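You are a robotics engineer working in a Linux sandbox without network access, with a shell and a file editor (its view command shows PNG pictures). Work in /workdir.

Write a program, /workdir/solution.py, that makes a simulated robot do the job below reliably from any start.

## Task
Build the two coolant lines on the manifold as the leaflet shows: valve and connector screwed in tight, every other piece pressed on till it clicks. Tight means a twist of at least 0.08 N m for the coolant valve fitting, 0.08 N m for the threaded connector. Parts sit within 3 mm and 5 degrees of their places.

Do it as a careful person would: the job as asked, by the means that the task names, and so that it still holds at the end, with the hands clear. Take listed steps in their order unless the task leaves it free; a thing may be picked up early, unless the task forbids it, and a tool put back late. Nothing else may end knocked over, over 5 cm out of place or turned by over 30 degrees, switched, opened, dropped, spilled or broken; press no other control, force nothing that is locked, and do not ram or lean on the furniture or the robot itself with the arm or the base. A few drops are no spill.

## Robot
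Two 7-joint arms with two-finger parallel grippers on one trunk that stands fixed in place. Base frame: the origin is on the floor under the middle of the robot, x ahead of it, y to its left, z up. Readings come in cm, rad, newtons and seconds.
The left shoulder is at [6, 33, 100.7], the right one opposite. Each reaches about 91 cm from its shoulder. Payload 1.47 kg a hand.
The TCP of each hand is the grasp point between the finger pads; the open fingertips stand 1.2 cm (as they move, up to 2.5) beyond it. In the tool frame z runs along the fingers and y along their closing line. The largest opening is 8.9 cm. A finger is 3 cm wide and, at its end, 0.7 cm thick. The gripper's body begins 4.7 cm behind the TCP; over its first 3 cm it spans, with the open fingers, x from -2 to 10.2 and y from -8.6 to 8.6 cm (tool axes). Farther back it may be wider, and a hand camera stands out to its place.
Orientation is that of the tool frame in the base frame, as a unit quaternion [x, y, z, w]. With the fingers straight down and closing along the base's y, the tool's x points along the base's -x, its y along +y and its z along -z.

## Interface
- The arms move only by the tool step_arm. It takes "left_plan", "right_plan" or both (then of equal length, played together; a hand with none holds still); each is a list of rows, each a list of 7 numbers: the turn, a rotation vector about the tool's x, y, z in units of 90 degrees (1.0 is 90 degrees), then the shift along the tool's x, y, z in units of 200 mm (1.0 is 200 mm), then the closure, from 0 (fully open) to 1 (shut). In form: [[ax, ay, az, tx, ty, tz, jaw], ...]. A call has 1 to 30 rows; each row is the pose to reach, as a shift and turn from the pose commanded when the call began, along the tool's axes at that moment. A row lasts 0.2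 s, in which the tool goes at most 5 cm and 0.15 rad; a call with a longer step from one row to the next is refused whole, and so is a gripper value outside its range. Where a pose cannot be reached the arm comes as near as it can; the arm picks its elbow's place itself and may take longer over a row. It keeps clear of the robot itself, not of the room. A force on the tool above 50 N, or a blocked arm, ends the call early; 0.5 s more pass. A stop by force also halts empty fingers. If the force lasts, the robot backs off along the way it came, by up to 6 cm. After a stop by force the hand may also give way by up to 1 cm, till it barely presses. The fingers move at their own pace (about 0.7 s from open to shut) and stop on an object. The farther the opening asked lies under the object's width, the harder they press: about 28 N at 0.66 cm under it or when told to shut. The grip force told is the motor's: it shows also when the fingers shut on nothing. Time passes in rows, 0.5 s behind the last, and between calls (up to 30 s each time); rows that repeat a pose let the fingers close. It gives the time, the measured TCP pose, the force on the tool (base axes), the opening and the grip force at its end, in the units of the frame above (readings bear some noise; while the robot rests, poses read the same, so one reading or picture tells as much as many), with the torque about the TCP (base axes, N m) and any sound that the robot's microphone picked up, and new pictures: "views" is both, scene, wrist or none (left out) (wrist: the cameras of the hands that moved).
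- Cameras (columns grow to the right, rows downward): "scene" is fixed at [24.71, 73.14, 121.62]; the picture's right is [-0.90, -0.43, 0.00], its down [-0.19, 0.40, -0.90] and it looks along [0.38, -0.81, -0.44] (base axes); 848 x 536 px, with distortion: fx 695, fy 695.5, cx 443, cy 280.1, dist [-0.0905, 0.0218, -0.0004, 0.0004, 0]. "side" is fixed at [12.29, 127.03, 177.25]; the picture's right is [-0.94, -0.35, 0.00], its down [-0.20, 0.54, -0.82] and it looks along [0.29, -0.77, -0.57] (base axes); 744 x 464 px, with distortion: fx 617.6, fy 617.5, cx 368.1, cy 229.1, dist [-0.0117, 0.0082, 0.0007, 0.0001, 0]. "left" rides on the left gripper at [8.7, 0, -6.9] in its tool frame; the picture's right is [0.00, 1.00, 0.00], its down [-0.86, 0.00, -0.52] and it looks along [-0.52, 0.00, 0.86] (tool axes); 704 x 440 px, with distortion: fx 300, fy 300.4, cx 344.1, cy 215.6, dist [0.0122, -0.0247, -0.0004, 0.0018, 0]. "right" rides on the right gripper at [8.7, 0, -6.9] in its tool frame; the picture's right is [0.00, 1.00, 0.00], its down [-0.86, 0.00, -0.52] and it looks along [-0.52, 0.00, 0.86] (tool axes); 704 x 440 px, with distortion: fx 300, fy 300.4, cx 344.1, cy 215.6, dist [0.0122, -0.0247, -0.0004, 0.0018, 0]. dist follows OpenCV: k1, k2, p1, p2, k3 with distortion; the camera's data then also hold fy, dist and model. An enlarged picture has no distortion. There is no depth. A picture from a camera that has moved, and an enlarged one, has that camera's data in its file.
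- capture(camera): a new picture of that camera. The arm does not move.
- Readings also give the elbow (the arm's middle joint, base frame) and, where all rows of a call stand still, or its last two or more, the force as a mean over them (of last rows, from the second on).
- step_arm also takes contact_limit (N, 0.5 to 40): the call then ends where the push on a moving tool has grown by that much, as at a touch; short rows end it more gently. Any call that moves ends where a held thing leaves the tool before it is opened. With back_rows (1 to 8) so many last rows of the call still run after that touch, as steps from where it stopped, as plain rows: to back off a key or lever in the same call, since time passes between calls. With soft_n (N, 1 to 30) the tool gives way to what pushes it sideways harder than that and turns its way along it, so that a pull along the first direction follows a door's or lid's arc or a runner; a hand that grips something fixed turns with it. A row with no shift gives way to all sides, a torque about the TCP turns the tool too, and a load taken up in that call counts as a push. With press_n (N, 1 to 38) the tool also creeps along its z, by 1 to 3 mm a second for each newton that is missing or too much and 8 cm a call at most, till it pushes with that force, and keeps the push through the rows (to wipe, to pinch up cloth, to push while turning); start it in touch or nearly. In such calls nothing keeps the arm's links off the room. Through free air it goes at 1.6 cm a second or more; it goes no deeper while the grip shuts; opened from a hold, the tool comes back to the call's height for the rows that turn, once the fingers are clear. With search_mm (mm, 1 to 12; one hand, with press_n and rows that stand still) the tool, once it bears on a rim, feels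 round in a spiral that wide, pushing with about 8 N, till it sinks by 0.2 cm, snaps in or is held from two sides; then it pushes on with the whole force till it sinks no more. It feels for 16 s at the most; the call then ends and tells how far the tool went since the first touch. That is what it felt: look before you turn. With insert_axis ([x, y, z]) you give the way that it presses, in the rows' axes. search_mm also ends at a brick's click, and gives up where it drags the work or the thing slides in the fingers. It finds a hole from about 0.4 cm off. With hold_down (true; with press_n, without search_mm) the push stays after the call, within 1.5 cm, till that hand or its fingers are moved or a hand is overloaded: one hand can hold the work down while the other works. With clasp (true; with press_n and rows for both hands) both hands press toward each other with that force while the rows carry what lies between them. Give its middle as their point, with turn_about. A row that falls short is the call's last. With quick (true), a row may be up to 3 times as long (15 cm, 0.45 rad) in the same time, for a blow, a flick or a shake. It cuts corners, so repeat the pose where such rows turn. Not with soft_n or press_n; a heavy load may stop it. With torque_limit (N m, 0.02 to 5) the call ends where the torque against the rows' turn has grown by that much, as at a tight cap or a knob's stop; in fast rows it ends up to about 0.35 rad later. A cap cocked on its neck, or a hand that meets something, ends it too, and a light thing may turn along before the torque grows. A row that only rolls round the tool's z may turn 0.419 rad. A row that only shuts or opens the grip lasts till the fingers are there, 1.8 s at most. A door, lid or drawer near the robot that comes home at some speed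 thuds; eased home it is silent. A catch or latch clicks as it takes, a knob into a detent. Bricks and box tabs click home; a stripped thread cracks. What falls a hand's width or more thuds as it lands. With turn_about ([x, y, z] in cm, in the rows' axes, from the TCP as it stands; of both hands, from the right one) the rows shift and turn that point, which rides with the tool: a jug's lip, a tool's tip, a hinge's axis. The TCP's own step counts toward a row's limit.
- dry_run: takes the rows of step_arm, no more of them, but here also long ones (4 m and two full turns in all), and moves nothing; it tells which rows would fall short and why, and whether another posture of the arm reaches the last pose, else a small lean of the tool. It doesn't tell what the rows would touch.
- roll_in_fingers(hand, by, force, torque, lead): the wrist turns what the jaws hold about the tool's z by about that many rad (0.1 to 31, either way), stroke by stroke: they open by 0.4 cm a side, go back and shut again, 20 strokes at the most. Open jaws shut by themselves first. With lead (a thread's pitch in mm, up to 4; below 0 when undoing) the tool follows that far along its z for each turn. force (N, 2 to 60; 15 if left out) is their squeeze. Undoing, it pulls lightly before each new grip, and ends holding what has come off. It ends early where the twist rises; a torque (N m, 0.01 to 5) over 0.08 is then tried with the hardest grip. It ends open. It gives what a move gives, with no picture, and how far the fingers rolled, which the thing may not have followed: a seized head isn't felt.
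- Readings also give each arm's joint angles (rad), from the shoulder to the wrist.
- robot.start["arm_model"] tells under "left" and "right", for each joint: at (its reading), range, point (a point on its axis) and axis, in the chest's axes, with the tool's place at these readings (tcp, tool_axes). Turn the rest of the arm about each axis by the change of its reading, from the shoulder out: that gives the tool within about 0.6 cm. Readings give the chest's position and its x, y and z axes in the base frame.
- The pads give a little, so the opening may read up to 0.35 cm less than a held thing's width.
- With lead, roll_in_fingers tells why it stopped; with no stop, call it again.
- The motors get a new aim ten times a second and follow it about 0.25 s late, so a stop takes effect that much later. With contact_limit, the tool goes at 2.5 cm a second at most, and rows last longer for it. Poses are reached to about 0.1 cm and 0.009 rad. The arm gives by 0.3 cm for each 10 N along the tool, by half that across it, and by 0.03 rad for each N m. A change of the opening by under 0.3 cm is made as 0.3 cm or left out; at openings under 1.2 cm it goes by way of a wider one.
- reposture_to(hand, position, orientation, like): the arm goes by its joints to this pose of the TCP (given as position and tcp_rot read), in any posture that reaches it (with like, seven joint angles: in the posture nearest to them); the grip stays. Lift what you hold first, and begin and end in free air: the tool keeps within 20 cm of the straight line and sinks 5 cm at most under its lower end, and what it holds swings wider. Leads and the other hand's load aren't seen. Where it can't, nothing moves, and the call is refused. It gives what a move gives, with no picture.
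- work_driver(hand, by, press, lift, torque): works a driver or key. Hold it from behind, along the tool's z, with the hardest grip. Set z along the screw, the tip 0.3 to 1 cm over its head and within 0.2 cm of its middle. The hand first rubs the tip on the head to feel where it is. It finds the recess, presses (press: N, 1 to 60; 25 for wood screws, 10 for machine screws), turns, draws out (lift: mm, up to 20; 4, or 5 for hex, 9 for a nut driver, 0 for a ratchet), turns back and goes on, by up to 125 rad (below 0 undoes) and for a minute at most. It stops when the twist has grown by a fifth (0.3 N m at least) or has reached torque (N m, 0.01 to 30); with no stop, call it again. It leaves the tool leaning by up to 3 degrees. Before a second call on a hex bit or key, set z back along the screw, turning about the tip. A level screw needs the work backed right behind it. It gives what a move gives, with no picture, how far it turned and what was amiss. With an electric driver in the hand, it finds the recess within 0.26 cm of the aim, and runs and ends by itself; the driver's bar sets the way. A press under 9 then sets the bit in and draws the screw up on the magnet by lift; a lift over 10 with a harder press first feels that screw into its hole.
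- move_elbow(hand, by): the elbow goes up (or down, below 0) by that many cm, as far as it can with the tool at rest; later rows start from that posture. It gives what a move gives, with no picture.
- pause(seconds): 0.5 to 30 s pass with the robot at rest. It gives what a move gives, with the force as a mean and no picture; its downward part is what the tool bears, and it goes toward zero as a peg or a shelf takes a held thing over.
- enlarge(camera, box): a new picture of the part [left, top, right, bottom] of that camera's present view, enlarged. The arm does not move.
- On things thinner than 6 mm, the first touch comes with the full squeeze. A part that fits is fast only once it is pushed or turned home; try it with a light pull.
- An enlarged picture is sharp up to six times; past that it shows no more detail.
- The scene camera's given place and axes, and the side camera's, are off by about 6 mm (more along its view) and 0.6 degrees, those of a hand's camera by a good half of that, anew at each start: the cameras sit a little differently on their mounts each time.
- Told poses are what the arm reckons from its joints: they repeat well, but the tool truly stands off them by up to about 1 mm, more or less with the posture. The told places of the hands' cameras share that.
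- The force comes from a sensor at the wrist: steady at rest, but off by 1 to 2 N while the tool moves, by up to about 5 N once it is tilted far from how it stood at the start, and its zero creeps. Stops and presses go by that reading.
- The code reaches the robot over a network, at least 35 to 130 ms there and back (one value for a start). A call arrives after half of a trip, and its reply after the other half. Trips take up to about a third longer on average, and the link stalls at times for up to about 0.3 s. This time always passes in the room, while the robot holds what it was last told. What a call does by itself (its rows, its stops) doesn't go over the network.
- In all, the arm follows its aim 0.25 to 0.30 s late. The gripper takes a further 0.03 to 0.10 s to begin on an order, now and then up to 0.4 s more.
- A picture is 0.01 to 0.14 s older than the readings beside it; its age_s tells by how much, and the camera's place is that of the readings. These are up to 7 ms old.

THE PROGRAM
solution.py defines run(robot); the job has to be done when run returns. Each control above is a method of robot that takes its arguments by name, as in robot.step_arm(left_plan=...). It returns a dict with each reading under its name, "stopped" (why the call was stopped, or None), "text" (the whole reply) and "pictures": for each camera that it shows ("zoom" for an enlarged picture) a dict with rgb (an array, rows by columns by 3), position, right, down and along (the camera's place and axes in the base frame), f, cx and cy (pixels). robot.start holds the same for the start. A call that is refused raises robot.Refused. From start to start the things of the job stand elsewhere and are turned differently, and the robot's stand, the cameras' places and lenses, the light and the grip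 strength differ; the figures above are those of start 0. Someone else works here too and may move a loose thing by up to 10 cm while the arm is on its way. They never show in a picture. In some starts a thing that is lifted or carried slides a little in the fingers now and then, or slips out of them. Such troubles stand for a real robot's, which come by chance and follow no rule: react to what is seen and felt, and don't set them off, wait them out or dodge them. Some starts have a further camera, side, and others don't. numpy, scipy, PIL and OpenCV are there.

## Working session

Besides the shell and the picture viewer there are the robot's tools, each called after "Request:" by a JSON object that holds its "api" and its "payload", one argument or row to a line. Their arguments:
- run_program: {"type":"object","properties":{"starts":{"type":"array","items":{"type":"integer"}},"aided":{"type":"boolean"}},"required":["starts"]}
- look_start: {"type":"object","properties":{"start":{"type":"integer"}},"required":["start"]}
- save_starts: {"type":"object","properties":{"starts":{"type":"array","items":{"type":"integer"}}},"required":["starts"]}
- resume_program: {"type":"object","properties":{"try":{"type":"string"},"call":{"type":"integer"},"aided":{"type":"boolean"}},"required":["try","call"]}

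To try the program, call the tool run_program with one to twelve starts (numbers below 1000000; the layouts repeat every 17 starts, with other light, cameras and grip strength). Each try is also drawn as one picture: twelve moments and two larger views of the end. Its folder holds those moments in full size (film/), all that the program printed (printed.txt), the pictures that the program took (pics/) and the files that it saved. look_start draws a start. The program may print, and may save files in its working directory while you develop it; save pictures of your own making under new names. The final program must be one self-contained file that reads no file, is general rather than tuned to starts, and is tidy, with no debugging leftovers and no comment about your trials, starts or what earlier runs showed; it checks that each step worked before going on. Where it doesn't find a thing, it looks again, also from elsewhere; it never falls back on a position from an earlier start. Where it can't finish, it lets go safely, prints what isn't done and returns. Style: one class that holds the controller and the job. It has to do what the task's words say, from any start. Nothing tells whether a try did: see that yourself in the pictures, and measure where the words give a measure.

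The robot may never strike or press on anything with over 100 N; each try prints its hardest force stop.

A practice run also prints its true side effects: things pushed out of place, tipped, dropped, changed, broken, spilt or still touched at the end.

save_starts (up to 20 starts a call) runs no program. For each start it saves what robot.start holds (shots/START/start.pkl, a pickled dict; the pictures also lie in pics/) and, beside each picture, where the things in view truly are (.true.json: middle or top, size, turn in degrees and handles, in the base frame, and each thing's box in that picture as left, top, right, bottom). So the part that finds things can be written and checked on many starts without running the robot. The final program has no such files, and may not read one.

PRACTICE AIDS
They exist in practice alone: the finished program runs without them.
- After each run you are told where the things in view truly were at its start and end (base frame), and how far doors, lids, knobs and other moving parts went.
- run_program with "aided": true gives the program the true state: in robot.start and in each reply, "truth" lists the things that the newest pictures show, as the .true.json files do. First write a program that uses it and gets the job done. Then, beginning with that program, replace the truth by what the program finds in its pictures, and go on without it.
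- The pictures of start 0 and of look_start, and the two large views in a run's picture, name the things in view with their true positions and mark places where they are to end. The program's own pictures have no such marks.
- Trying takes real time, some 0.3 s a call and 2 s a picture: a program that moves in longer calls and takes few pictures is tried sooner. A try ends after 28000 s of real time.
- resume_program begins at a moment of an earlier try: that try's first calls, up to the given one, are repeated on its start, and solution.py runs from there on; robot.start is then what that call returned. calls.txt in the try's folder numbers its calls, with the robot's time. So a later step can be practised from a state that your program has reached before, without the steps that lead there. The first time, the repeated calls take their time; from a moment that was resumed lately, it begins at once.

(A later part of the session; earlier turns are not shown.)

```bash
cd /workdir && cat src/d_fit.py src/e_map.py
```

```text
# ---------------------------------------------------------------- fitting parts to their outlines

def paint(view, colour):
    """Where a view shows orange or blue plastic, and points along that area's outline."""
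    if colour not in view.paints:
        r, g, b = np.moveaxis(view.soft, -1, 0)
        if colour == "orange":
            strength, pure = r - 1.15 * g, (g < 0.6 * r) & (b < 0.5 * r) & (r > 30)
        else:
            strength, pure = b - 1.15 * r, (r < 0.52 * b) & (g < 0.75 * b) & (b > 25)
        near = disc(3)
        level = cv2.GaussianBlur(cv2.dilate(strength, near) + cv2.erode(strength, near), (0, 0), 1.5) / 2
        pure = cv2.morphologyEx(pure.astype(np.uint8), cv2.MORPH_OPEN, disc(1))
        mask = (cv2.erode(pure, disc(2)) > 0) | (cv2.dilate(pure, disc(2)) > 0) & (strength > level)
        mask = cv2.GaussianBlur(mask.astype(np.float32), (0, 0), 1.0)
        loops = cv2.findContours((mask > 0.5).astype(np.uint8), cv2.RETR_LIST, cv2.CHAIN_APPROX_NONE)[0]
        loops = [loop[:, 0] for loop in loops if len(loop) > 30] + [np.zeros((0, 2), int)]
        stride = max(1, int(view.focal / 250))
        steps = np.concatenate([length(np.roll(loop, -stride, 0) - loop)[::stride] for loop in loops])
        x, y = np.concatenate([loop[::stride] for loop in loops]).T
        slope = np.stack(np.gradient(mask)[::-1], -1)[y, x]
        normals = -unit(slope)
        pixels = np.stack([x, y], -1) + normals * ((mask[y, x] - 0.5) / np.maximum(length(slope), 0.2))[:, None]
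        whole = cv2.erode(view.open.astype(np.uint8), disc(3), borderValue=0)[y, x] > 0
        view.paints[colour] = Record(mask=mask, pixels=pixels[whole], normals=normals[whole], steps=steps[whole])
    return view.paints[colour]


def hulls(shape, flat):
    """For each convex piece of a shape, the indices of the projected points on its outline."""
    flat = flat.astype(np.float32)
    return [cv2.convexHull(flat[low:high], returnPoints=False)[:, 0] + low for low, high in shape.pieces]


def silhouette(shape, flat, size):
    image = np.zeros(size, np.uint8)
    for hull in hulls(shape, flat):
        cv2.fillConvexPoly(image, np.round(flat[hull] * 16).astype(np.int32), 1, shift=4)
    return image


def gaps(shape, frame, view, pixels):
    """How far pixels lie outside a posed shape's outline, in cm; with the outline's points and normals there."""
    points = carry(frame, shape.points)
    flat = project(view, points)
    loops = hulls(shape, flat)
    first, second = np.concatenate(loops), np.concatenate([np.append(loop[1:], loop[0]) for loop in loops])
    sizes = [len(loop) for loop in loops]
    edges = flat[second] - flat[first]
    normals = unit(edges[:, ::-1] * [1, -1])
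    beyond = pixels @ normals.T - (flat[first] * normals).sum(1)
    piece = np.maximum.reduceat(beyond, np.cumsum([0] + sizes[:-1]), axis=1).argmin(1)
    edge = np.where(np.repeat(np.arange(len(sizes)), sizes) == piece[:, None], beyond, -np.inf).argmax(1)
    share = np.clip(((pixels - flat[first[edge]]) * edges[edge]).sum(1) / ((edges[edge] ** 2).sum(1) + 1e-9), 0, 1)
    spots = points[first[edge]] + share[:, None] * (points[second[edge]] - points[first[edge]])
    scale = carry(view.to_camera, spots)[:, 2] / view.focal
    return Record(gap=beyond[np.arange(len(edge)), edge] * scale, spots=spots, normals=normals[edge], scale=scale)


def evidence(shape, frame, views, others=(), reach=1.0):
    """The outline points of each view that lie near a posed shape and that other parts do not account for."""
    found = []
    middle = carry(frame, shape.middle)
    for view in views:
        seen, depth = paint(view, shape.colour), carry(view.to_camera, middle)[2]
        near = np.flatnonzero(length(seen.pixels - project(view, middle)) * depth < 1.3 * (shape.radius + reach) * view.focal)
        if len(near):
            near = near[gaps(shape, frame, view, seen.pixels[near]).gap < reach]
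        for other in others:
            if len(near) and length(other.frame[:3, 3] - middle) < 14:
                near = near[gaps(other.shape, other.frame, view, seen.pixels[near]).gap > 0.1]
        if len(near) > 10:
            thin = len(near) // 160 + 1
            near = near[::thin]
            found.append(Record(view=view, pixels=seen.pixels[near], normals=seen.normals[near],
                                steps=seen.steps[near] * thin))
    return found


def fit(shape, frame, found, spreads=(0.5, 0.4, 0.3, 0.2, 0.15, 0.1, 0.07, 0.07), hold=None):
    """Moves a shape onto outline points. Hold gives rows that a step from the first pose should keep at zero."""
    moved = np.zeros(6)
    for spread in spreads:
        middle = carry(frame, shape.middle)
        left, right = np.diag([0.05] * 3 + [0.15] * 3), np.zeros(6)
        if hold is not None:
            left, right = left + hold.T @ hold, -hold.T @ hold @ moved
        for seen in found:
            view, at = seen.view, gaps(shape, frame, seen.view, seen.pixels)
            tilt = (at.normals * (seen.pixels - view.centre)).sum(1, keepdims=True) / view.focal
            push = np.hstack([at.normals, -tilt]) @ view.to_camera[:3, :3]
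            rows = np.hstack([push, np.cross(at.spots - middle, push)])
            weight = (seen.steps * at.scale * np.maximum(0, (at.normals * seen.normals).sum(1)) ** 2
                      / (1 + (at.gap / spread) ** 2) ** 2 * 0.1 / (0.05 + at.scale))
            left, right = left + rows.T @ (rows * weight[:, None]), right + rows.T @ (weight * at.gap)
        step = np.linalg.solve(left, right)
        step /= max(1, length(step[:3]) / 0.7, length(step[3:]) / 0.3)
        frame, moved = shifted(turned(frame, rot(step[3:]), middle), step[:3]), moved + step
    return frame


def agreement(shape, frame, found):
    """The share of a posed shape's outline that the views confirm, less the outline that they show inside it.

    Each view may be off by a little.
    """
    shares = []
    for seen in found:
        view, at = seen.view, gaps(shape, frame, seen.view, seen.pixels)
        flat = project(view, carry(frame, shape.points))
        zoom = 60 / np.ptp(flat, axis=0).max()
        image = silhouette(shape, (flat - flat.min(0)) * zoom + 2, (65, 65))
        loop = max(cv2.findContours(image, cv2.RETR_EXTERNAL, cv2.CHAIN_APPROX_NONE)[0], key=len)[:, 0]
        visible = cv2.remap(view.open.astype(np.float32), *((loop - 2) / zoom + flat.min(0)).T[:, None].astype(np.float32), 0).mean()
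        slack, facing = 0.045 + 0.35 * at.scale, (at.normals * seen.normals).sum(1) > 0.6
        for _ in range(3):
            weighted = at.normals.T * seen.steps * at.scale * facing / (1 + (at.gap / 0.2) ** 2) ** 2
            at.gap -= at.normals @ np.linalg.solve(weighted @ at.normals + 1.5 * np.eye(2), weighted @ at.gap)
        along = np.exp(-(at.gap / slack) ** 2 / 2) * facing
        inside = np.clip(-at.gap / slack / 2 - 1, 0, 1)
        if visible > 0.6:
            shares.append(seen.steps @ (along - 0.4 * inside) * zoom / cv2.arcLength(loop, True) / visible)
    return float(np.mean(sorted(shares)[-3:])) if shares else 0.0


def coverage(shape, frame, view):
    """The share of a posed shape's area, as far as the fingers leave it in view, that has the shape's colour."""
    area = (silhouette(shape, project(view, carry(frame, shape.points)), view.open.shape) > 0) & view.open
    return paint(view, shape.colour).mask[area].mean() if area.sum() > 50 else 1.0


def turn_to_handle(frame, views):
    """A valve's frame, rolled about its axis to where the views show the black handle."""
    rolls = np.radians(np.arange(0, 360, 3))
    frames = frame @ pose(rot_z(rolls))
    points, middle = carry(frames, HANDLE), carry(frame, HANDLE.mean(0) * Z)
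    score = 5 * np.minimum(0, points[..., 2].min(1) + 0.15)
    for view in views:
        light, orange = view.soft.mean(-1), paint(view, "orange").mask
        around = carry(frame, lathe([(height, 2.9) for height in (1.5, 3.3, 5.1)]))[None]
        plain = (sample(view, orange, around) < 0.1) & (sample(view, view.open, around) > 0.9)
        if plain.sum() > 30:
            level = min(0.85 * np.median(sample(view, light, around)[plain]), 70)
            dark = np.clip((1 - light / level) / 0.15, -1, 1) * (1 - orange)
            dark[is_bench(view.soft) | is_teal(view.soft)] = -1
            in_front = ((points - middle) @ unit(view.eye - middle) > 0.3).astype(float)
            seen = sample(view, dark * view.open, points) - in_front * sample(view, orange * view.open, points)
            score = score + seen.mean(1) * min(1, view.focal / length(view.eye - middle) / 30)
    near = np.cos(rolls - rolls[score.argmax()]) > 0.8
    weight = near * np.maximum(0, score - score.max() + 0.1 * (score.max() - np.median(score)) + 1e-6)
    return frame @ pose(rot_z(np.angle(weight @ np.exp(1j * rolls))))


def refine(part, views, others, reach=0.5, hold=None):
    """Fits a part anew to the views, and tells how well they agree with it."""
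    for spreads in ((reach, reach / 2, 0.2, 0.15), (0.15, 0.1, 0.07, 0.07, 0.05)):
        found = evidence(part.shape, part.frame, views, others, max(0.4, spreads[0]))
        part.frame = fit(part.shape, part.frame, found, spreads, hold)
        if part.shape is VALVE:
            part.frame = turn_to_handle(part.frame, views)
    return agreement(part.shape, part.frame, found)


def unexplained(view, colour, parts):
    mask = paint(view, colour).mask.copy()
    for part in parts:
        flat = project(view, carry(part.frame, part.shape.points))
        if abs(flat).max() < 5000:
            mask[cv2.dilate(silhouette(part.shape, flat, mask.shape), disc(2)) > 0] = 0
    return mask


def guesses(shapes, view, mask, middle, radius):
    """Likely poses of shapes within one patch of colour, from sliding their outlines over it."""
    step = 0.15
    sight = unit(middle - view.eye)
    across = unit(np.cross(sight, view.to_camera[0, :3]))
    axes = np.array([across, np.cross(sight, across)])
    ticks = step * np.arange(-int((radius + 2) / step), int((radius + 2) / step) + 1)
    plane = middle + np.stack(np.meshgrid(ticks, ticks), -1) @ axes
    patch, out = sample(view, mask, plane), []
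    for shape in shapes:
        half, ranked = int(shape.radius / step) + 5, []
        turns = [lying(shape, heading) for heading in np.radians(np.arange(0, 360, 10))]
        turns += [rot_z(heading) @ flip for flip in (np.eye(3), TOOL_DOWN)
                  for heading in np.radians(np.arange(0, 180, 20 if shape.wide else 180))]
        for turn in turns:
            image = silhouette(shape, (shape.points - shape.middle) @ turn.T @ axes.T / step + half, (2 * half + 1,) * 2)
            inner, outer = image - 0.7 * cv2.erode(image, disc(2)), cv2.dilate(image, disc(2)) - image
            match = cv2.filter2D(patch, -1, inner / inner.sum() - outer / outer.sum(), borderType=cv2.BORDER_CONSTANT)
            _, score, _, (column, row) = cv2.minMaxLoc(match)
            ranked.append((score, turn, plane[row, column]))
        kept = []
        for score, turn, place in sorted(ranked, key=lambda entry: -entry[0]):
            if score > 0.33 and len(kept) < 3 and all(angle_between(turn[:, 2], old[:, 2]) > 0.6 for old in kept):
                kept.append(turn)
                height = middle[2] + abs(turn[2, 2]) * max(0, shape.height / 2 - 1.3)
                out.append(Record(shape=shape, frame=pose(turn, on_level(view, project(view, place), height) - turn @ shape.middle)))
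    return out


def find_parts(views, area, wanted, known):
    """Finds the wanted shapes among the orange and blue patches on an area of the bench."""
    wanted, found = list(wanted), []
    level = FLOOR + 1.3 * Z
    visible = [flattened(view, view.open, 1.3) for view in views]
    for colour, _ in product(("orange", "blue"), range(3)):
        shapes = list({shape.name: shape for shape in wanted if shape.colour == colour}.values())
        masks = [unexplained(view, colour, known + found) for view in views] if shapes else []
        painted = sum(flattened(view, mask, 1.3) * seen for view, mask, seen in zip(views, masks, visible))
        patches = cv2.morphologyEx((area & (painted > 0.3 * sum(visible) + 0.2)).astype(np.uint8), cv2.MORPH_OPEN, disc(2))
        count, labels = cv2.connectedComponents(cv2.dilate(patches, disc(2)))
        options = []
        for cells in (labels == label for label in range(1, count)):
            middle = level[cells].mean(0)
            steep = [seen[cells].mean() ** 2 * unit(view.eye - middle)[2] for view, seen in zip(views, visible)]
            best = int(np.argmax(steep))
            options += guesses(shapes, views[best], masks[best], middle, length(level[cells] - middle).max())
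        for option in options:
            seen = evidence(option.shape, option.frame, views, known + found)
            option.frame = fit(option.shape, option.frame, seen)
            option.score = agreement(option.shape, option.frame, seen)
        while options:
            options = [option for option in options if option.score > 0.42 and option.shape.name in [s.name for s in wanted]
                       and -0.7 < carry(option.frame, option.shape.points)[:, 2].min() < BLOCK_TOP + 0.6]
            if options:
                best = options.pop(int(np.argmax([(o.score - 0.35) * o.shape.radius ** 0.5 for o in options])))
                best.score = refine(best, views, known + found, 0.3)
                wanted.pop([shape.name for shape in wanted].index(best.shape.name))
                found.append(best)
            for option in options:
                if length(option.frame[:3, 3] - best.frame[:3, 3]) < 12:
                    option.score = agreement(option.shape, option.frame, evidence(option.shape, option.frame, views, known + found))
    return found


# ---------------------------------------------------------------- the height map of the bench

CELL = 0.2
CORNER = np.array([-30.0, -56.0])
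FLOOR = np.stack(np.meshgrid(np.arange(-30, 40, CELL), np.arange(-56, 56, CELL), [0.0], indexing="ij"), -1)[:, :, 0]
BACK, BESIDE = FLOOR[..., 0], abs(FLOOR[..., 1])
FINGER_MARGINS = (0.0, 0.2, 0.4, 0.7)
LEAFLET_SLOPE = 2.7
BOARD_TOP, TALLEST, VOID = 1.0, 10.5, -50.0
MANIFOLD_BOXES = (((-BASE_HALF[0], -BASE_HALF[1], 0), (*BASE_HALF, BASE_TOP)),
                  ((-BLOCK_HALF[0], -BLOCK_HALF[1], 0), (*BLOCK_HALF, BLOCK_TOP)),
                  ((0, -0.9, 0), (INLET_REACH, 0.9, BLOCK_TOP)))


def disc(radius):
    ticks = np.arange(-int(radius + 0.01), int(radius + 0.01) + 1)
    return (np.hypot(*np.meshgrid(ticks, ticks)) <= radius + 0.3).astype(np.uint8)


def spread(heights, radius):
    return cv2.dilate(heights.astype(np.float32), disc(radius / CELL))


def cells_of(points):
    cells = np.clip(((points[..., :2] - CORNER) / CELL + 0.5).astype(int), 0, np.array(BACK.shape) - 1)
    return cells[..., 0], cells[..., 1]


def headroom(heights, points):
    """The least height of each set of points over a map."""
    return (points[..., 2] - heights[cells_of(points)]).min(-1)


def flattened(view, image, level):
    """An image as it falls on a level plane, in the cells of the map."""
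    cells = np.array([[0, CELL, CORNER[0]], [CELL, 0, CORNER[1]], [0, 0, level], [0, 0, 1]])
    lens = np.array([[view.focal, 0, view.centre[0]], [0, view.focal, view.centre[1]], [0, 0, 1]])
    return cv2.warpPerspective(image.astype(np.float32), lens @ view.to_camera[:3] @ cells, BACK.shape[::-1],
                               flags=cv2.INTER_LINEAR | cv2.WARP_INVERSE_MAP)


def share_of(views, masks, level):
    """For each cell, the share of the views that see it in which it falls on their mask."""
    return (sum(flattened(view, mask & view.open, level) for view, mask in zip(views, masks))
            / (sum(flattened(view, view.open, level) for view in views) + 0.05))


def patches_of(mask):
    count, labels = cv2.connectedComponents(mask.astype(np.uint8))
    return [labels == label for label in range(1, count)]


def opened(mask, radius):
    return cv2.morphologyEx(mask.astype(np.uint8), cv2.MORPH_OPEN, disc(radius / CELL)) > 0


def bench_ends(views, bench):
    """How far the bench is seen to reach to the right and to the left."""
    along = np.arange(-90.0, 90.0)
    strip = carry(bench, np.stack(np.meshgrid(np.arange(-9.0, 20.0), along, [0.0]), -1)[:, :, 0])
    seen = np.max([sample(view, is_bench(view.soft) & view.open, strip) for view in views], 0)
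    along = along[(seen > 0.9).sum(1) >= 3]
    return np.array([along.min(), along.max()])


def unmapped_bench():
    """What is assumed of a bench not yet looked at: low things all over it, and a leaflet at the back."""
    return np.where(BACK < -16, VOID, np.maximum(np.where(BESIDE < 26, 6, TALLEST), (BACK - 14) * LEAFLET_SLOPE))


def find_boards(views, area):
    """The cells that flat dark boards cover."""
    dark = share_of(views, [is_grey(view.soft, 30, 95) for view in views], BOARD_TOP) > 0.7
    boards = np.zeros(BACK.shape, np.uint8)
    for patch in patches_of(opened(dark & area, 0.6)):
        box = cv2.minAreaRect(np.argwhere(patch)[:, ::-1].astype(np.float32))
        if patch.sum() * CELL ** 2 > 60 and patch.sum() > 0.6 * np.prod(box[1]):
            corners = cv2.boxPoints((box[0], np.add(box[1], 1), box[2]))
            cv2.fillConvexPoly(boards, np.round(corners * 16).astype(np.int32), 1, shift=4)
    return boards > 0


def covered(view, parts):
    """The pixels that parts cover in a view."""
    image = np.zeros(view.open.shape, np.uint8)
    for part in parts:
        points = carry(part.frame, part.shape.points)
        if carry(view.to_camera, points)[:, 2].min() > 3:
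            image |= silhouette(part.shape, project(view, points), image.shape)
            if part.shape is VALVE:
                handle = project(view, carry(part.frame, HANDLE))
                cv2.fillConvexPoly(image, cv2.convexHull(handle.astype(np.int32)), 1)
    return image


def carve(views, base, boards, parts):
    """For each cell, the level above which the views see past it to the bench, a board or the manifold."""
    floors = []
    for view in views:
        pixels = np.stack(np.indices(view.open.shape)[::-1], -1)
        on_board = spread(boards, 0.4)[cells_of(on_level(view, pixels, BOARD_TOP))] > 0
        light = np.minimum(view.soft.mean(-1), 255)
        even = abs(light / (cv2.medianBlur(light.astype(np.uint8), 31) + 1.0) - 1) < 0.15
        floor = (even & (is_bench(view.soft) | on_board & is_grey(view.soft, 35, 95))).astype(np.uint8)
        floor = cv2.morphologyEx(cv2.morphologyEx(floor, cv2.MORPH_OPEN, disc(2)), cv2.MORPH_CLOSE, disc(2))
        for low, high in MANIFOLD_BOXES:
            corners = box_points(np.subtract(low, 0.25), np.add(high, 0.25), 20)
            if carry(view.to_camera, corners)[:, 2].min() > 3:
                cv2.fillConvexPoly(floor, cv2.convexHull(project(view, corners).astype(np.int32)), 1)
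        floors.append(floor & view.open)
    plastic = [cv2.dilate(covered(view, parts), disc(6)) for view in views]
    heights, below = base.copy(), 0.0
    for level in [*np.arange(0.25, 3.1, 0.25), *np.arange(3.5, TALLEST + 0.1, 0.7)]:
        past = np.max([flattened(view, floor, below) for view, floor in zip(views, floors)], 0) > 0.5
        borne = below <= heights + 0.8 * (heights > 0)
        heights[borne & ~past & (share_of(views, plastic, below) < 0.45) & (level > base)] = level
        below = level
    things = np.where(heights > base + 0.3, heights, 0).astype(np.float32)
    return np.maximum(base, cv2.morphologyEx(things, cv2.MORPH_OPEN, disc(1)))


def cut_to_labels(views, heights, area):
    """Lowers the boxes in a map to the level at which the views agree on their white labels."""
    white = [is_grey(cv2.dilate(view.soft, disc(2)), 115, 500) for view in views]
    levels = np.arange(2.5, 8, 0.5)
    shares = np.array([share_of(views, white, level) for level in levels])
    for patch in patches_of(opened(area & (heights > 3), 2.5)):
        best = np.argmax((shares[:, patch] ** 4).sum(1) / (shares[:, patch].sum(1) + 1))
        box = spread(opened(patch & (shares[best] > 0.8), 1.0), 5.0) > 0
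        heights = np.where(box, np.minimum(heights, levels[best] + 0.4), heights)
    return heights


def free_depth(views):
    """Where the bench's front edge lies and, all along the bench, where the things at its back begin."""
    bare = opened(np.max([flattened(view, is_bench(view.soft) & view.open, 0) for view in views], 0) > 0.5, 0.6)
    front = BACK[np.argmax((bare & (BESIDE < 30)).sum(1) * CELL > 20), 0]
    reach = np.where(bare & (BACK < 20), BACK, 12).max(0, keepdims=True).astype(np.float32)
    return front, cv2.erode(cv2.morphologyEx(reach, cv2.MORPH_CLOSE, np.ones((1, 45))), np.ones((1, 15)))


def map_ground(views, front, back, parts):
    """The heights of the bare bench, boards and manifold, and of all that stands there besides the parts."""
    area = (BACK > front) & (BACK < back)
    boards = find_boards(views, area)
    base = boards * BOARD_TOP
    for low, high in MANIFOLD_BOXES:
        base[((FLOOR[..., :2] > np.subtract(low[:2], 0.05)) & (FLOOR[..., :2] < np.add(high[:2], 0.05))).all(-1)] = high[2]
    heights = cut_to_labels(views, carve(views, base, boards, parts), area)
    heights = np.where(BACK > back - 0.3, np.maximum(base, 1 + (BACK - back) * LEAFLET_SLOPE), heights)
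    heights = np.where(BACK < front + 0.7, np.where(BACK < front - 0.5, VOID, base), heights)
    return heights.astype(np.float32)


def with_parts(ground, parts):
    heights = ground.astype(np.float32)
    for part in parts:
        points = carry(part.frame, part.shape.skin)
        np.maximum.at(heights, cells_of(points), points[:, 2])
    return heights


def make_terrain(heights):
    """A height map, widened by the margins that fingers, hand and arm keep."""
    coarse = cv2.dilate(spread(heights, 0.5)[2::5, 2::5], disc(ARM_RADIUS / CELL / 5))
    return Record(fingers=[spread(heights, margin) for margin in FINGER_MARGINS], hand=spread(heights, 1.2),
                  passing=spread(heights, 2.2), arm=coarse.repeat(5, 0).repeat(5, 1))
```

```bash
cd /workdir && cat src/f_grasp.py && sed -n 1,330p src/g_class.py
```

```text
# ---------------------------------------------------------------- ways to hold a part

PLAY, TIP_GAP = 0.35, 0.15
TILTS = np.radians([0, 10, -10, 20, -20, 30, -30, 42, -42, 55, -55])


@lru_cache(maxsize=None)
def finger_sweep(width):
    """Points on the outside of the room that the fingers need to close on this width, in the tool frame."""
    inner, tip = width / 2, fingertip(width)
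    outer = inner + PLAY + PAD_THICK
    pad = box_points((-PAD_HALF, inner, tip - PAD_LENGTH), (PAD_HALF, outer, tip), 0.55)
    pad = pad[(abs(pad[:, 0]) == PAD_HALF) | (pad[:, 2] == tip) | (pad[:, 1] == outer) & (pad[:, 2] > tip - 1.2)]
    backing = box_points((-0.9, outer + 0.55, tip - PAD_LENGTH), (0.9, outer + 0.55, tip - 0.9), 0.65)
    return np.vstack([pad, backing, pad * [1, -1, 1], backing * [1, -1, 1]])


def pad_depth(points, tip):
    """How far points in the tool frame lie inside the edge of the pads."""
    return np.minimum(PAD_HALF - abs(points[..., 0]), PAD_LENGTH / 2 - abs(points[..., 2] - tip + PAD_LENGTH / 2))


def closing_lines(part, for_fitting):
    """Lines along which the fingers may close on a part, each with the width and where the two pads may touch."""
    shape, turn = part.shape, part.frame[:3, :3]
    level = np.arctan2(-turn[2, 0], turn[2, 1])
    around = [X] if shape.wide else rot_z(level + np.radians(np.arange(0, 180, 15))) @ X
    lines = []
    for line in around:
        low, high = (shape.skin @ line).min(), (shape.skin @ line).max()
        spots = facing = shape.waist + line * (low + high) / 2
        if shape is VALVE and high - low > 2.45:
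            facing = HANDLE[abs(HANDLE @ line) > abs(HANDLE @ line).max() - 0.02]
        lines.append(Record(line=line, width=high - low, spots=spots, facing=facing, whole=True))
    if not for_fitting:
        for line, (point, width) in product(around, shape.nips):
            spots = np.array([point], float)
            lines.append(Record(line=line, width=width, spots=spots, facing=spots, whole=False))
        if shape is not BRANCH:
            lines.append(Record(line=Z, width=shape.height, spots=shape.middle[None], facing=shape.middle[None], whole=True))
    return [entry for entry in lines if abs(turn[2] @ entry.line) < 0.55]


def pinches_along(part, entry, terrain):
    """Tool poses that close along one line with the fingers as deep as the terrain lets them go, and their merit."""
    line, spots = part.frame[:3, :3] @ entry.line, carry(part.frame, entry.spots)
    down = unit(line * line[2] - Z)
    level = np.cross(line, down)
    width = round(entry.width, 1)
    tip, sweep = fingertip(width), finger_sweep(width)
    turns = np.concatenate([np.stack([level, line, down], -1) @ rot_y(TILTS) @ rot_z(flip) for flip in (0.0, np.pi)])
    reach = np.ptp(spots @ level) / 2 + 1.3
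    slides = np.linspace(-reach, reach, 2 * int(reach / 0.3) + 1)[:, None, None] * level
    tools = pose(turns, spots.mean(0) + slides - (tip - 1.3) * turns[:, :, 2]).reshape(-1, 4, 4)
    points = carry(tools, sweep)
    for _ in range(1 if abs(line[2]) < 0.02 else 3):
        rise = np.clip(TIP_GAP - headroom(terrain.fingers[1], points), 0, 3)[:, None] * down / down[2]
        tools, points = shifted(tools, rise), points + rise[:, None]
    depths, facing = (pad_depth(carry(inverse(tools) @ part.frame, touch), tip) for touch in (entry.spots, entry.facing))
    depths = np.minimum(depths, facing.max(1, keepdims=True))
    keep = (depths.max(1) > (0.08 if part.shape is FLAT_NOZZLE else 0.28)) & (headroom(terrain.fingers[1], points) > 0.1)
    tools, points, depths = tools[keep], points[keep], depths[keep]
    keep = headroom(terrain.hand, carry(tools, hand_points(round(width + 1, 1))[1])) > 0.6
    own = carry(inverse(tools) @ part.frame, part.shape.skin[::7])
    keep &= own[..., 2].min(1) > -4
    if not entry.whole:
        beside = abs(own[..., 1]) - width / 2
        keep &= ~((abs(own[..., 0]) < PAD_HALF + 0.15) & (own[..., 2] < tip + 0.1) & (beside > 0.08) & (beside < 1.8)).any(1)
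    tools, points, depths = tools[keep], points[keep], depths[keep]
    spare = sum(extra * (headroom(terrain.fingers[i], points) > 0.05) for i, extra in ((2, 0.2), (3, 0.3)))
    heights = np.where(depths > 0.12, entry.spots[:, 2], np.nan)
    span = np.nan_to_num(np.fmax.reduce(heights, 1) - np.fmin.reduce(heights, 1))
    merit = 2.5 * np.minimum(depths.max(1), 0.7) + 0.4 * np.minimum(span, 1.8) + 1.4 * spare - 1.2 * abs(line[2])
    return [Record(tool=tool, width=entry.width, opening=min(WIDEST, entry.width + 2 * PLAY + room), down=down,
                   depth=depth, merit=value + 0.4 * (tool[:3, 2] @ down - 1))
            for tool, room, depth, value in zip(tools, spare, depths.max(1), merit)]


def pinches(part, terrain, for_fitting):
    return [pinch for entry in closing_lines(part, for_fitting) for pinch in pinches_along(part, entry, terrain)]


def upright_tools(step, held, width, terrain):
    """Tool poses that put a held part (its pose in the tool frame) on its place, each with its room to spare."""
    turns = np.radians([0, 180] if step.shape.wide else np.arange(0, 360, 15))
    foot = step.frame if step.below else shifted(step.frame, (THREAD_DEPTH - LEAD_IN) * Z)
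    tools = foot @ pose(rot_z(turns)) @ inverse(held)
    tools = tools[tools[:, 0, 2] > -0.1]
    fingers = carry(tools, finger_sweep(round(width, 1)))
    body = headroom(terrain.hand, carry(tools, hand_points(round(width + 1, 1))[1]))
    clear = (headroom(terrain.fingers[0], fingers) > 0.3) & (body > 0.6) & (fingers[..., 2].min(1) > foot[2, 3] - 0.4)
    spare = np.minimum(body, 2) / 4 + 0.5 * np.clip(headroom(terrain.fingers[0], fingers), 0, 0.8)
    return list(zip(tools[clear], spare[clear]))


def free_spots(heights, shape):
    """Level places on the bench or a board with room all round for a part and the fingers, the roomiest first."""
    spots = []
    for level in (0.0, BOARD_TOP):
        room = cv2.distanceTransform((abs(heights - level) < 0.1).astype(np.uint8), cv2.DIST_L2, 5) * CELL
        merit = (np.minimum(room - shape.radius, 3) + 0.4 * np.minimum(length(FLOOR * [1, 0.8, 0]), 14)
                 - 0.3 * np.maximum(0, abs(BACK - 2) - 6) - 0.2 * np.maximum(0, BESIDE - 20))
        merit[room < max(0.75 * shape.radius, 2.3)] = -np.inf
        for _ in range(6):
            cell = np.unravel_index(merit.argmax(), merit.shape)
            if np.isfinite(merit[cell]):
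                spots.append((merit[cell], FLOOR[cell] + level * Z))
            merit[length(FLOOR - FLOOR[cell]) < 4] = -np.inf
    return [spot for _, spot in sorted(spots, key=lambda entry: -entry[0])]


def laid_down(shape, spot, heading, held):
    """The pose of a held part lying at a spot, rolled so that the tool points down as far as it can."""
    turns = lying(shape, heading) @ rot_z(np.radians([0, 180] if shape.wide else np.arange(0, 360, 5)))
    turn = turns[(turns @ held[:3, :3].T)[:, 2, 2].argmin()]
    middle = spot - ((shape.skin - shape.middle) @ turn[2]).min() * Z
    return pose(turn, middle - turn @ shape.middle)


# ---------------------------------------------------------------- the job

NO_LOAD = np.zeros((0, 3))
TIGHT_NM = 0.14
ATTEMPTS = 6


class Setback(Exception):
    """A step did not work out; the scene is looked at anew."""


class CoolantLines:
    def __init__(self, robot):
        self.robot = robot
        self.state = dict(robot.start)
        self.lens = {hand: robot.start["pictures"][hand] for hand in HANDS}
        self.arms = {hand: arm_geometry(robot.start, hand) for hand in HANDS}
        self.white = {hand: white_of(self.lens[hand]["rgb"]) for hand in HANDS}
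        self.mount = {hand: np.zeros(7) for hand in HANDS}
        self.bench = {hand: pose() for hand in HANDS}
        self.opening = {hand: WIDEST for hand in HANDS}
        self.aim = {hand: self.told(hand) for hand in HANDS}
        self.hands, self.active, self.ends, self.lane = [], None, None, None
        self.steps, self.loose, self.held = leaflet_steps(), [], None
        self.ground = unmapped_bench()
        self.terrain = make_terrain(self.ground)
        self.clicks, self.setbacks, self.random = 0, 0, np.random.default_rng(0)

    # ------------------------------------------------------------ readings and plain moves

    def call(self, control, **arguments):
        try:
            reply = getattr(self.robot, control)(**arguments)
        except self.robot.Refused as refusal:
            raise Setback(f"{control} was refused: {refusal}") from refusal
        self.state.update(reply)
        self.clicks += any(word in line for line in reply["text"].splitlines() if "heard" in line for word in ("snap", "click"))
        return reply

    def told(self, hand):
        return pose(Rotation.from_quat(self.state[hand + "_tcp_rot"]).as_matrix(), self.state[hand + "_position"])

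    def tool(self, hand):
        return inverse(self.bench[hand]) @ self.told(hand)

    def joints(self, hand):
        return np.array(self.state[hand + "_joint angles"])

    def width(self, hand):
        return self.state[hand + "_gripper_width"]

    def shoulder(self, hand):
        return carry(inverse(self.bench[hand]), self.arms[hand].shoulder)

    def rows(self, hand, steps, **options):
        """Plays steps (a turn in rad and a shift in cm, in the tool's axes) with the present opening."""
        jaw = float(np.clip(1 - self.opening[hand] / WIDEST, 0, 1))
        plan = [[*map(float, np.asarray(step) / ([np.pi / 2] * 3 + [20] * 3)), jaw] for step in steps]
        reply = self.call("step_arm", **{hand + "_plan": plan}, **options)
        self.aim[hand] = self.aim[hand] @ pose(rot(steps[-1][:3]), steps[-1][3:])
        if reply["stopped"] or "press_n" in options or length((self.aim[hand] - self.told(hand))[:3, 3]) > 1.5:
            self.aim[hand] = self.told(hand)
        return reply

    def grip(self, hand, opening):
        self.opening[hand] = opening
        self.rows(hand, np.zeros((2, 6)))

    def glide(self, hand, goal, stride=1.5, **options):
        """Moves the tool straight to a pose, and tells whether something stopped it."""
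        way = inverse(self.aim[hand]) @ self.bench[hand] @ goal
        turn, shift = rot_vector(way[:3, :3]), way[:3, 3]
        count = int(np.clip(np.ceil(max(length(shift) / stride, length(turn) / 0.12)), 1, 29))
        shares = [*np.arange(1, count + 1) / count, 1]
        return self.rows(hand, np.outer(shares, [*turn, *shift]), **options)["stopped"]

    def move_freely(self, hand, goal, stride=1.5):
        """Moves the tool straight to a pose where nothing should be in its way."""
        if self.glide(hand, goal, stride, contact_limit=8) or length(self.tool(hand)[:3, 3] - goal[:3, 3]) > 0.6:
            raise Setback("the hand was held up on its way")

    def feel_in(self, hand, force, reach):
        """Presses down, feeling round for the hole under what the hand holds."""
        self.rows(hand, np.zeros((3, 6)), press_n=force, search_mm=reach, insert_axis=(-self.tool(hand)[2, :3]).tolist())

    def view(self, hand, picture):
        return make_view(picture, self.white[hand], self.mount[hand], self.width(hand), self.bench[hand])

    def look(self, hand, box):
        return self.view(hand, self.call("enlarge", camera=hand, box=[int(v) for v in box])["pictures"]["zoom"])

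    def look_at(self, hand, target, radius):
        """An enlarged view of what lies around a target."""
        lens = self.lens[hand]
        size = np.array(lens["rgb"].shape[1::-1])
        seen = carry(inverse(self.tool(hand) @ CAMERA), target)
        half = np.minimum(lens["f"] * radius / max(seen[2], 1) * np.array([1.3, 1]), size / 2)
        middle = np.clip([lens["cx"], lens["cy"]] + lens["f"] * seen[:2] / max(seen[2], 1), half, size - half)
        return self.look(hand, (*(middle - half), *(middle + half)))

    # ------------------------------------------------------------ postures and routes

    def arm_places(self, hand, joints):
        """The tool's pose and the centres of balls that cover the arm, in the bench frame."""
        tools, balls = forward(self.arms[hand], joints)
        to_bench = inverse(self.bench[hand])
        return to_bench @ tools, carry(to_bench, balls)

    def set_lane(self, trust):
        """The arms stay within the bench's ends, where walls may stand, or at least no farther out than they are."""
        own = np.concatenate([[self.shoulder(hand)[1], *self.arm_places(hand, self.joints(hand))[1][:, 1]] for hand in HANDS])
        right, left = trust * self.ends + [9.5, -9.5]
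        self.lane = min(right, own.min() - 1.5), max(left, own.max() + 1.5)

    def arm_room(self, hand, joints, terrain=None):
        """The room to spare between an arm and the bench, its ends and the robot's trunk.

        Without a terrain to plan on, the present one counts and so does the other arm.
        """
        tools, balls = self.arm_places(hand, joints)
        own = carry(self.bench[hand], balls)
        gaps_to = [balls[..., 1] - self.lane[0], self.lane[1] - balls[..., 1],
                   np.maximum(own[..., 0] - PLATFORM_FRONT, own[..., 2] - PLATFORM_TOP - 2) - ARM_RADIUS,
                   length(own[..., 5:, :2] - self.arms[hand].shoulder[:2]) - 17]
        if terrain is None:
            other = HANDS[hand == "left"]
            their_tool, theirs = self.arm_places(other, self.joints(other))
            spine = [(0, 0, -10), (7, 0, -8), (0, 0, -2)]
            mine, theirs = np.concatenate([balls, carry(tools, spine)], -2), np.vstack([theirs, carry(their_tool, spine)])
            gaps_to.append(length(mine[..., None, :] - theirs).min(-1) - 2 * ARM_RADIUS - 3)
        return np.minimum(headroom((terrain or self.terrain).arm, balls) - ARM_RADIUS, np.concatenate(gaps_to, -1).min(-1))

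    def posture(self, hand, tool, near=None, terrain=None):
        """The easiest clear posture for a tool pose and its cost, or None."""
        joints = postures(self.arms[hand], self.bench[hand] @ tool)
        cost = strain(self.arms[hand], joints)
        if near is not None:
            cost = cost + 0.15 * length(joints - near)
        order = np.argsort(cost)[:60]
        order = order[self.arm_room(hand, joints[order], terrain) > 0] if len(order) else order
        return Record(joints=joints[order[0]], cost=cost[order[0]]) if len(order) else None

    def load(self, hand):
        holds = self.held and self.held.hand == hand
        return carry(self.held.pose, self.held.part.shape.points[::9]) if holds else NO_LOAD

    def hand_room(self, hand, tools):
        """How far the hand and its load pass over everything."""
        fingers, body = hand_points(round(self.width(hand), 1))
        return headroom(self.terrain.passing, carry(tools, np.vstack([fingers[::5], body, self.load(hand)])))

    def passable(self, hand, joints, room):
        return self.arm_room(hand, joints).min() > room[0] and self.hand_room(hand, self.arm_places(hand, joints)[0]).min() > room[1]

    def route(self, hand, begin, end):
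        """Postures from one to another that keep clear of everything, as low and straight as may be."""
        ends = np.array([begin, end])
        tools = self.arm_places(hand, ends)[0]
        first, last = tools[:, :3, 3]
        room = min(-1, self.arm_room(hand, ends).min() - 0.5), min(1.5, self.hand_room(hand, tools).min() - 0.3)
        for rise, detour in product((0, 3, 6, 10, 15, 21), (None, -9)):
            corners = np.array([first, first, (first + last) / 2, last, last])
            if rise:
                corners[1:4, 2] = max(first[2], last[2]) + rise
            if detour:
                corners[2, 0] = detour
            share = np.array([0, 0, 0.5, 1, 1])
            effort = np.cumsum([0, *(length(np.diff(corners, axis=0)) / 2.5 + np.diff(share) * abs(end - begin).max() / 0.12)])
            at = np.linspace(0, effort[-1], int(effort[-1]) + 3)
            joints = begin + np.interp(at, effort, share)[:, None] * (end - begin)
            places = carry(self.bench[hand], np.stack([np.interp(at, effort, column) for column in corners.T], -1))
            joints = steer(self.arms[hand], joints, pose(forward(self.arms[hand], joints)[0][:, :3, :3], places))
            joints[[0, -1]] = ends
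            if abs(np.diff(joints, axis=0)).max() < 0.5 and self.passable(hand, joints[1:], room):
                return self.shortened(hand, joints, room)
        return None

    def shortened(self, hand, joints, room):
        """The few postures of a route between which the arm may go straight by its joints."""
        places = forward(self.arms[hand], joints)[0][:, :3, 3]
        stops, here = [], 0
        while here < len(joints) - 1:
            for there in range(len(joints) - 1, here, -1):
                between = np.linspace(joints[here], joints[there], there - here + 2)[1:]
                way = forward(self.arms[hand], between)[0][:, :3, 3]
                stray = length(way[:, None] - places[here:there + 1]).min(1).max()
                sunk = min(places[here, 2], places[there, 2]) - way[:, 2].min()
                if stray < (2.5 if self.held else 8) and sunk < 3.5 and self.passable(hand, between, room):
                    break
            stops.append(joints[there])
            here = there
        return stops

    def travel(self, hand, joints):
        """Takes the arm to a posture through free air, if need be by way of one above the bench's front."""
        stops = self.route(hand, self.joints(hand), joints)
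        for pitch, beside in product((0.5, 0.0, 1.0), (0.5, 0.0)) if stops is None else ():
            via = self.posture(hand, pose(rot_y(-pitch) @ TOOL_DOWN, (-9, beside * self.shoulder(hand)[1], 27)))
            legs = [self.route(hand, self.joints(hand), via.joints), self.route(hand, via.joints, joints)] if via else [None]
            if None not in legs:
                stops = legs[0] + legs[1]
                break
        if stops is None:
            raise Setback("no clear way for the arm")
        for stop in stops:
            tool = forward(self.arms[hand], stop)[0]
            reply = self.call("reposture_to", hand=hand, position=tool[:3, 3].tolist(), like=stop.tolist(),
                              orientation=Rotation.from_matrix(tool[:3, :3]).as_quat().tolist())
            self.aim[hand] = tool
            if reply["stopped"] or length(reply[hand + "_position"] - tool[:3, 3]) > 1:
                self.aim[hand] = self.told(hand)
                raise Setback(f"the arm did not get through: {reply['stopped']}")

    def above(self, hand, tool, least):
        """A tool pose raised till hand and load pass over everything."""
        return shifted(tool, max(least, 1.8 - self.hand_room(hand, tool)) * Z)

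    def hover(self, hand, tool, near, least):
        found = self.posture(hand, self.above(hand, tool, least), near)
        if found is None:
            raise Setback("the arm cannot get above the place")
        self.travel(hand, found.joints)

    def rise(self, hand, least):
        self.move_freely(hand, self.above(hand, self.tool(hand), least))

    def rest(self, hand):
        """Takes an arm out of the way, to before its own shoulder."""
        shoulder = self.arms[hand].shoulder
        for ahead, inward in ((29, 0), (32, 5), (34, 10)):
            place = shoulder[0] + ahead, shoulder[1] - inward * np.sign(shoulder[1]), self.bench[hand][2, 3] + 30
            tool = inverse(self.bench[hand]) @ pose(TOOL_DOWN, place)
            if length(self.tool(hand)[:3, 3] - tool[:3, 3]) < 3:
                return
            found = self.posture(hand, tool)
            if found:
                self.travel(hand, found.joints)
                return
        raise Setback("no room to rest the arm")

    def use(self, hand):
        if self.active != hand:
            self.rest(HANDS[hand == "left"])
            self.active = hand

    # ------------------------------------------------------------ looking

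    def vantages(self, hand, target, distance):
        """Postures from which the hand's camera sees a target clear of the fingers."""
        self.use(hand)
        self.grip(hand, WIDEST)
        outward = target - self.shoulder(hand)
        found = []
        for heading, pitch, spin in product((np.arctan2(outward[1], outward[0]), 0.0, 0.7, -0.7),
                                            np.radians([0, 20, 40, 60, 80]), np.radians(np.arange(0, 360, 45))):
            turn = rot_z(heading) @ rot_y(-pitch) @ TOOL_DOWN @ rot_z(spin)
            sight = turn @ CAMERA[:3, :3] @ unit([0, -0.25, 1])
            tool = pose(turn, target - distance * sight - turn @ CAMERA[:3, 3])
            spot = self.posture(hand, tool, self.joints(hand)) if sight[2] < -0.45 and self.hand_room(hand, tool) > 1.5 else None
            if spot:
                hidden = headroom(self.terrain.fingers[2], target - np.arange(3, distance, 0.3)[:, None] * sight) < 0
                found.append(Record(joints=spot.joints, cost=spot.cost + 2 * hidden, sight=sight, turn=turn))
        return found

    def go_to_vantage(self, hand, spots, dislike):
        """Takes the camera to the best of these vantages that the arm can get to."""
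        for spot in sorted(spots, key=lambda spot: spot.cost + dislike(spot))[:8]:
            if self.route(hand, self.joints(hand), spot.joints) is not None:
                self.travel(hand, spot.joints)
                return spot
        raise Setback("no place to look from")

    def close_views(self, hand, target, radius, steepness):
        """Two near views of a target from different sides, looking down about this steeply."""
        spots = []
        for distance in (14, 18, 23, 28):
            spots += self.vantages(hand, target, distance) if len(spots) < 40 else []
        first = self.go_to_vantage(hand, spots, lambda spot: 4 * abs(spot.sight[2] + steepness))
        views = [self.look_at(hand, target, radius)]
        self.go_to_vantage(hand, spots, lambda spot: 4 * abs(spot.sight[2] + steepness) + 0.2 * length(spot.joints - first.joints)
                           + 5 * max(0, 1.0 - angle_between(spot.sight, first.sight)))
        return views + [self.look_at(hand, target, radius)]

    def nearest_hand(self, point):
        return min(self.hands, key=lambda hand: length(point - self.shoulder(hand)) - 4 * (hand == self.active))

    def find_bench(self):
        """Finds the manifold in the hands' first views, else in views with the hands turned."""
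        views = [self.view(hand, self.lens[hand]) for hand in HANDS]
        for swing in (0.5, -1.0, 0.5, None):
            bench, score = find_manifold(views)
            if score > 0.4:
                break
            if swing is None:
                raise Setback("the manifold is not to be seen")
            for hand in HANDS:
                self.glide(hand, turned(self.tool(hand), rot_z(swing), self.tool(hand)[:3, 3]), contact_limit=8)
                views.append(self.view(hand, self.call("capture", camera=hand)["pictures"][hand]))
        self.bench, self.ends = {hand: bench for hand in HANDS}, bench_ends(views, bench)
        self.set_lane(0.88)

    def calibrate_hand(self, hand):
        """Measures the bench frame, as this arm reckons it, and its camera's mount from views of the manifold."""
        target = BLOCK_TOP / 2 * Z
        spots = self.vantages(hand, target, 17) + self.vantages(hand, target, 25)
        seen, views = [], []

        def sameness(spot):
            return -2.5 * min((0.5 * length(rot_vector(spot.turn @ old.turn.T)) + 2 * angle_between(spot.sight, old.sight)
                               for old in seen), default=-2 * spot.sight[2])

        while len(views) < 13:
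            seen.append(self.go_to_vantage(hand, spots, sameness))
            views.append(self.look_at(hand, target, 9))
            if len(views) in (7, 10, 13):
                bench, mount, marks = calibrate(views, find_manifold(views, pose())[0])
                if marks >= 16:
                    self.bench[hand], self.mount[hand] = self.bench[hand] @ bench, mount
                    self.hands.append(hand)
                    return
        print(f"The {hand} camera could not be calibrated.")

    def built(self):
        return [step.part for step in self.steps if step.part]

    def terrain_with(self, parts):
        return make_terrain(with_parts(self.ground, parts))

    def remap(self):
        self.terrain = self.terrain_with(self.loose + self.built())
```

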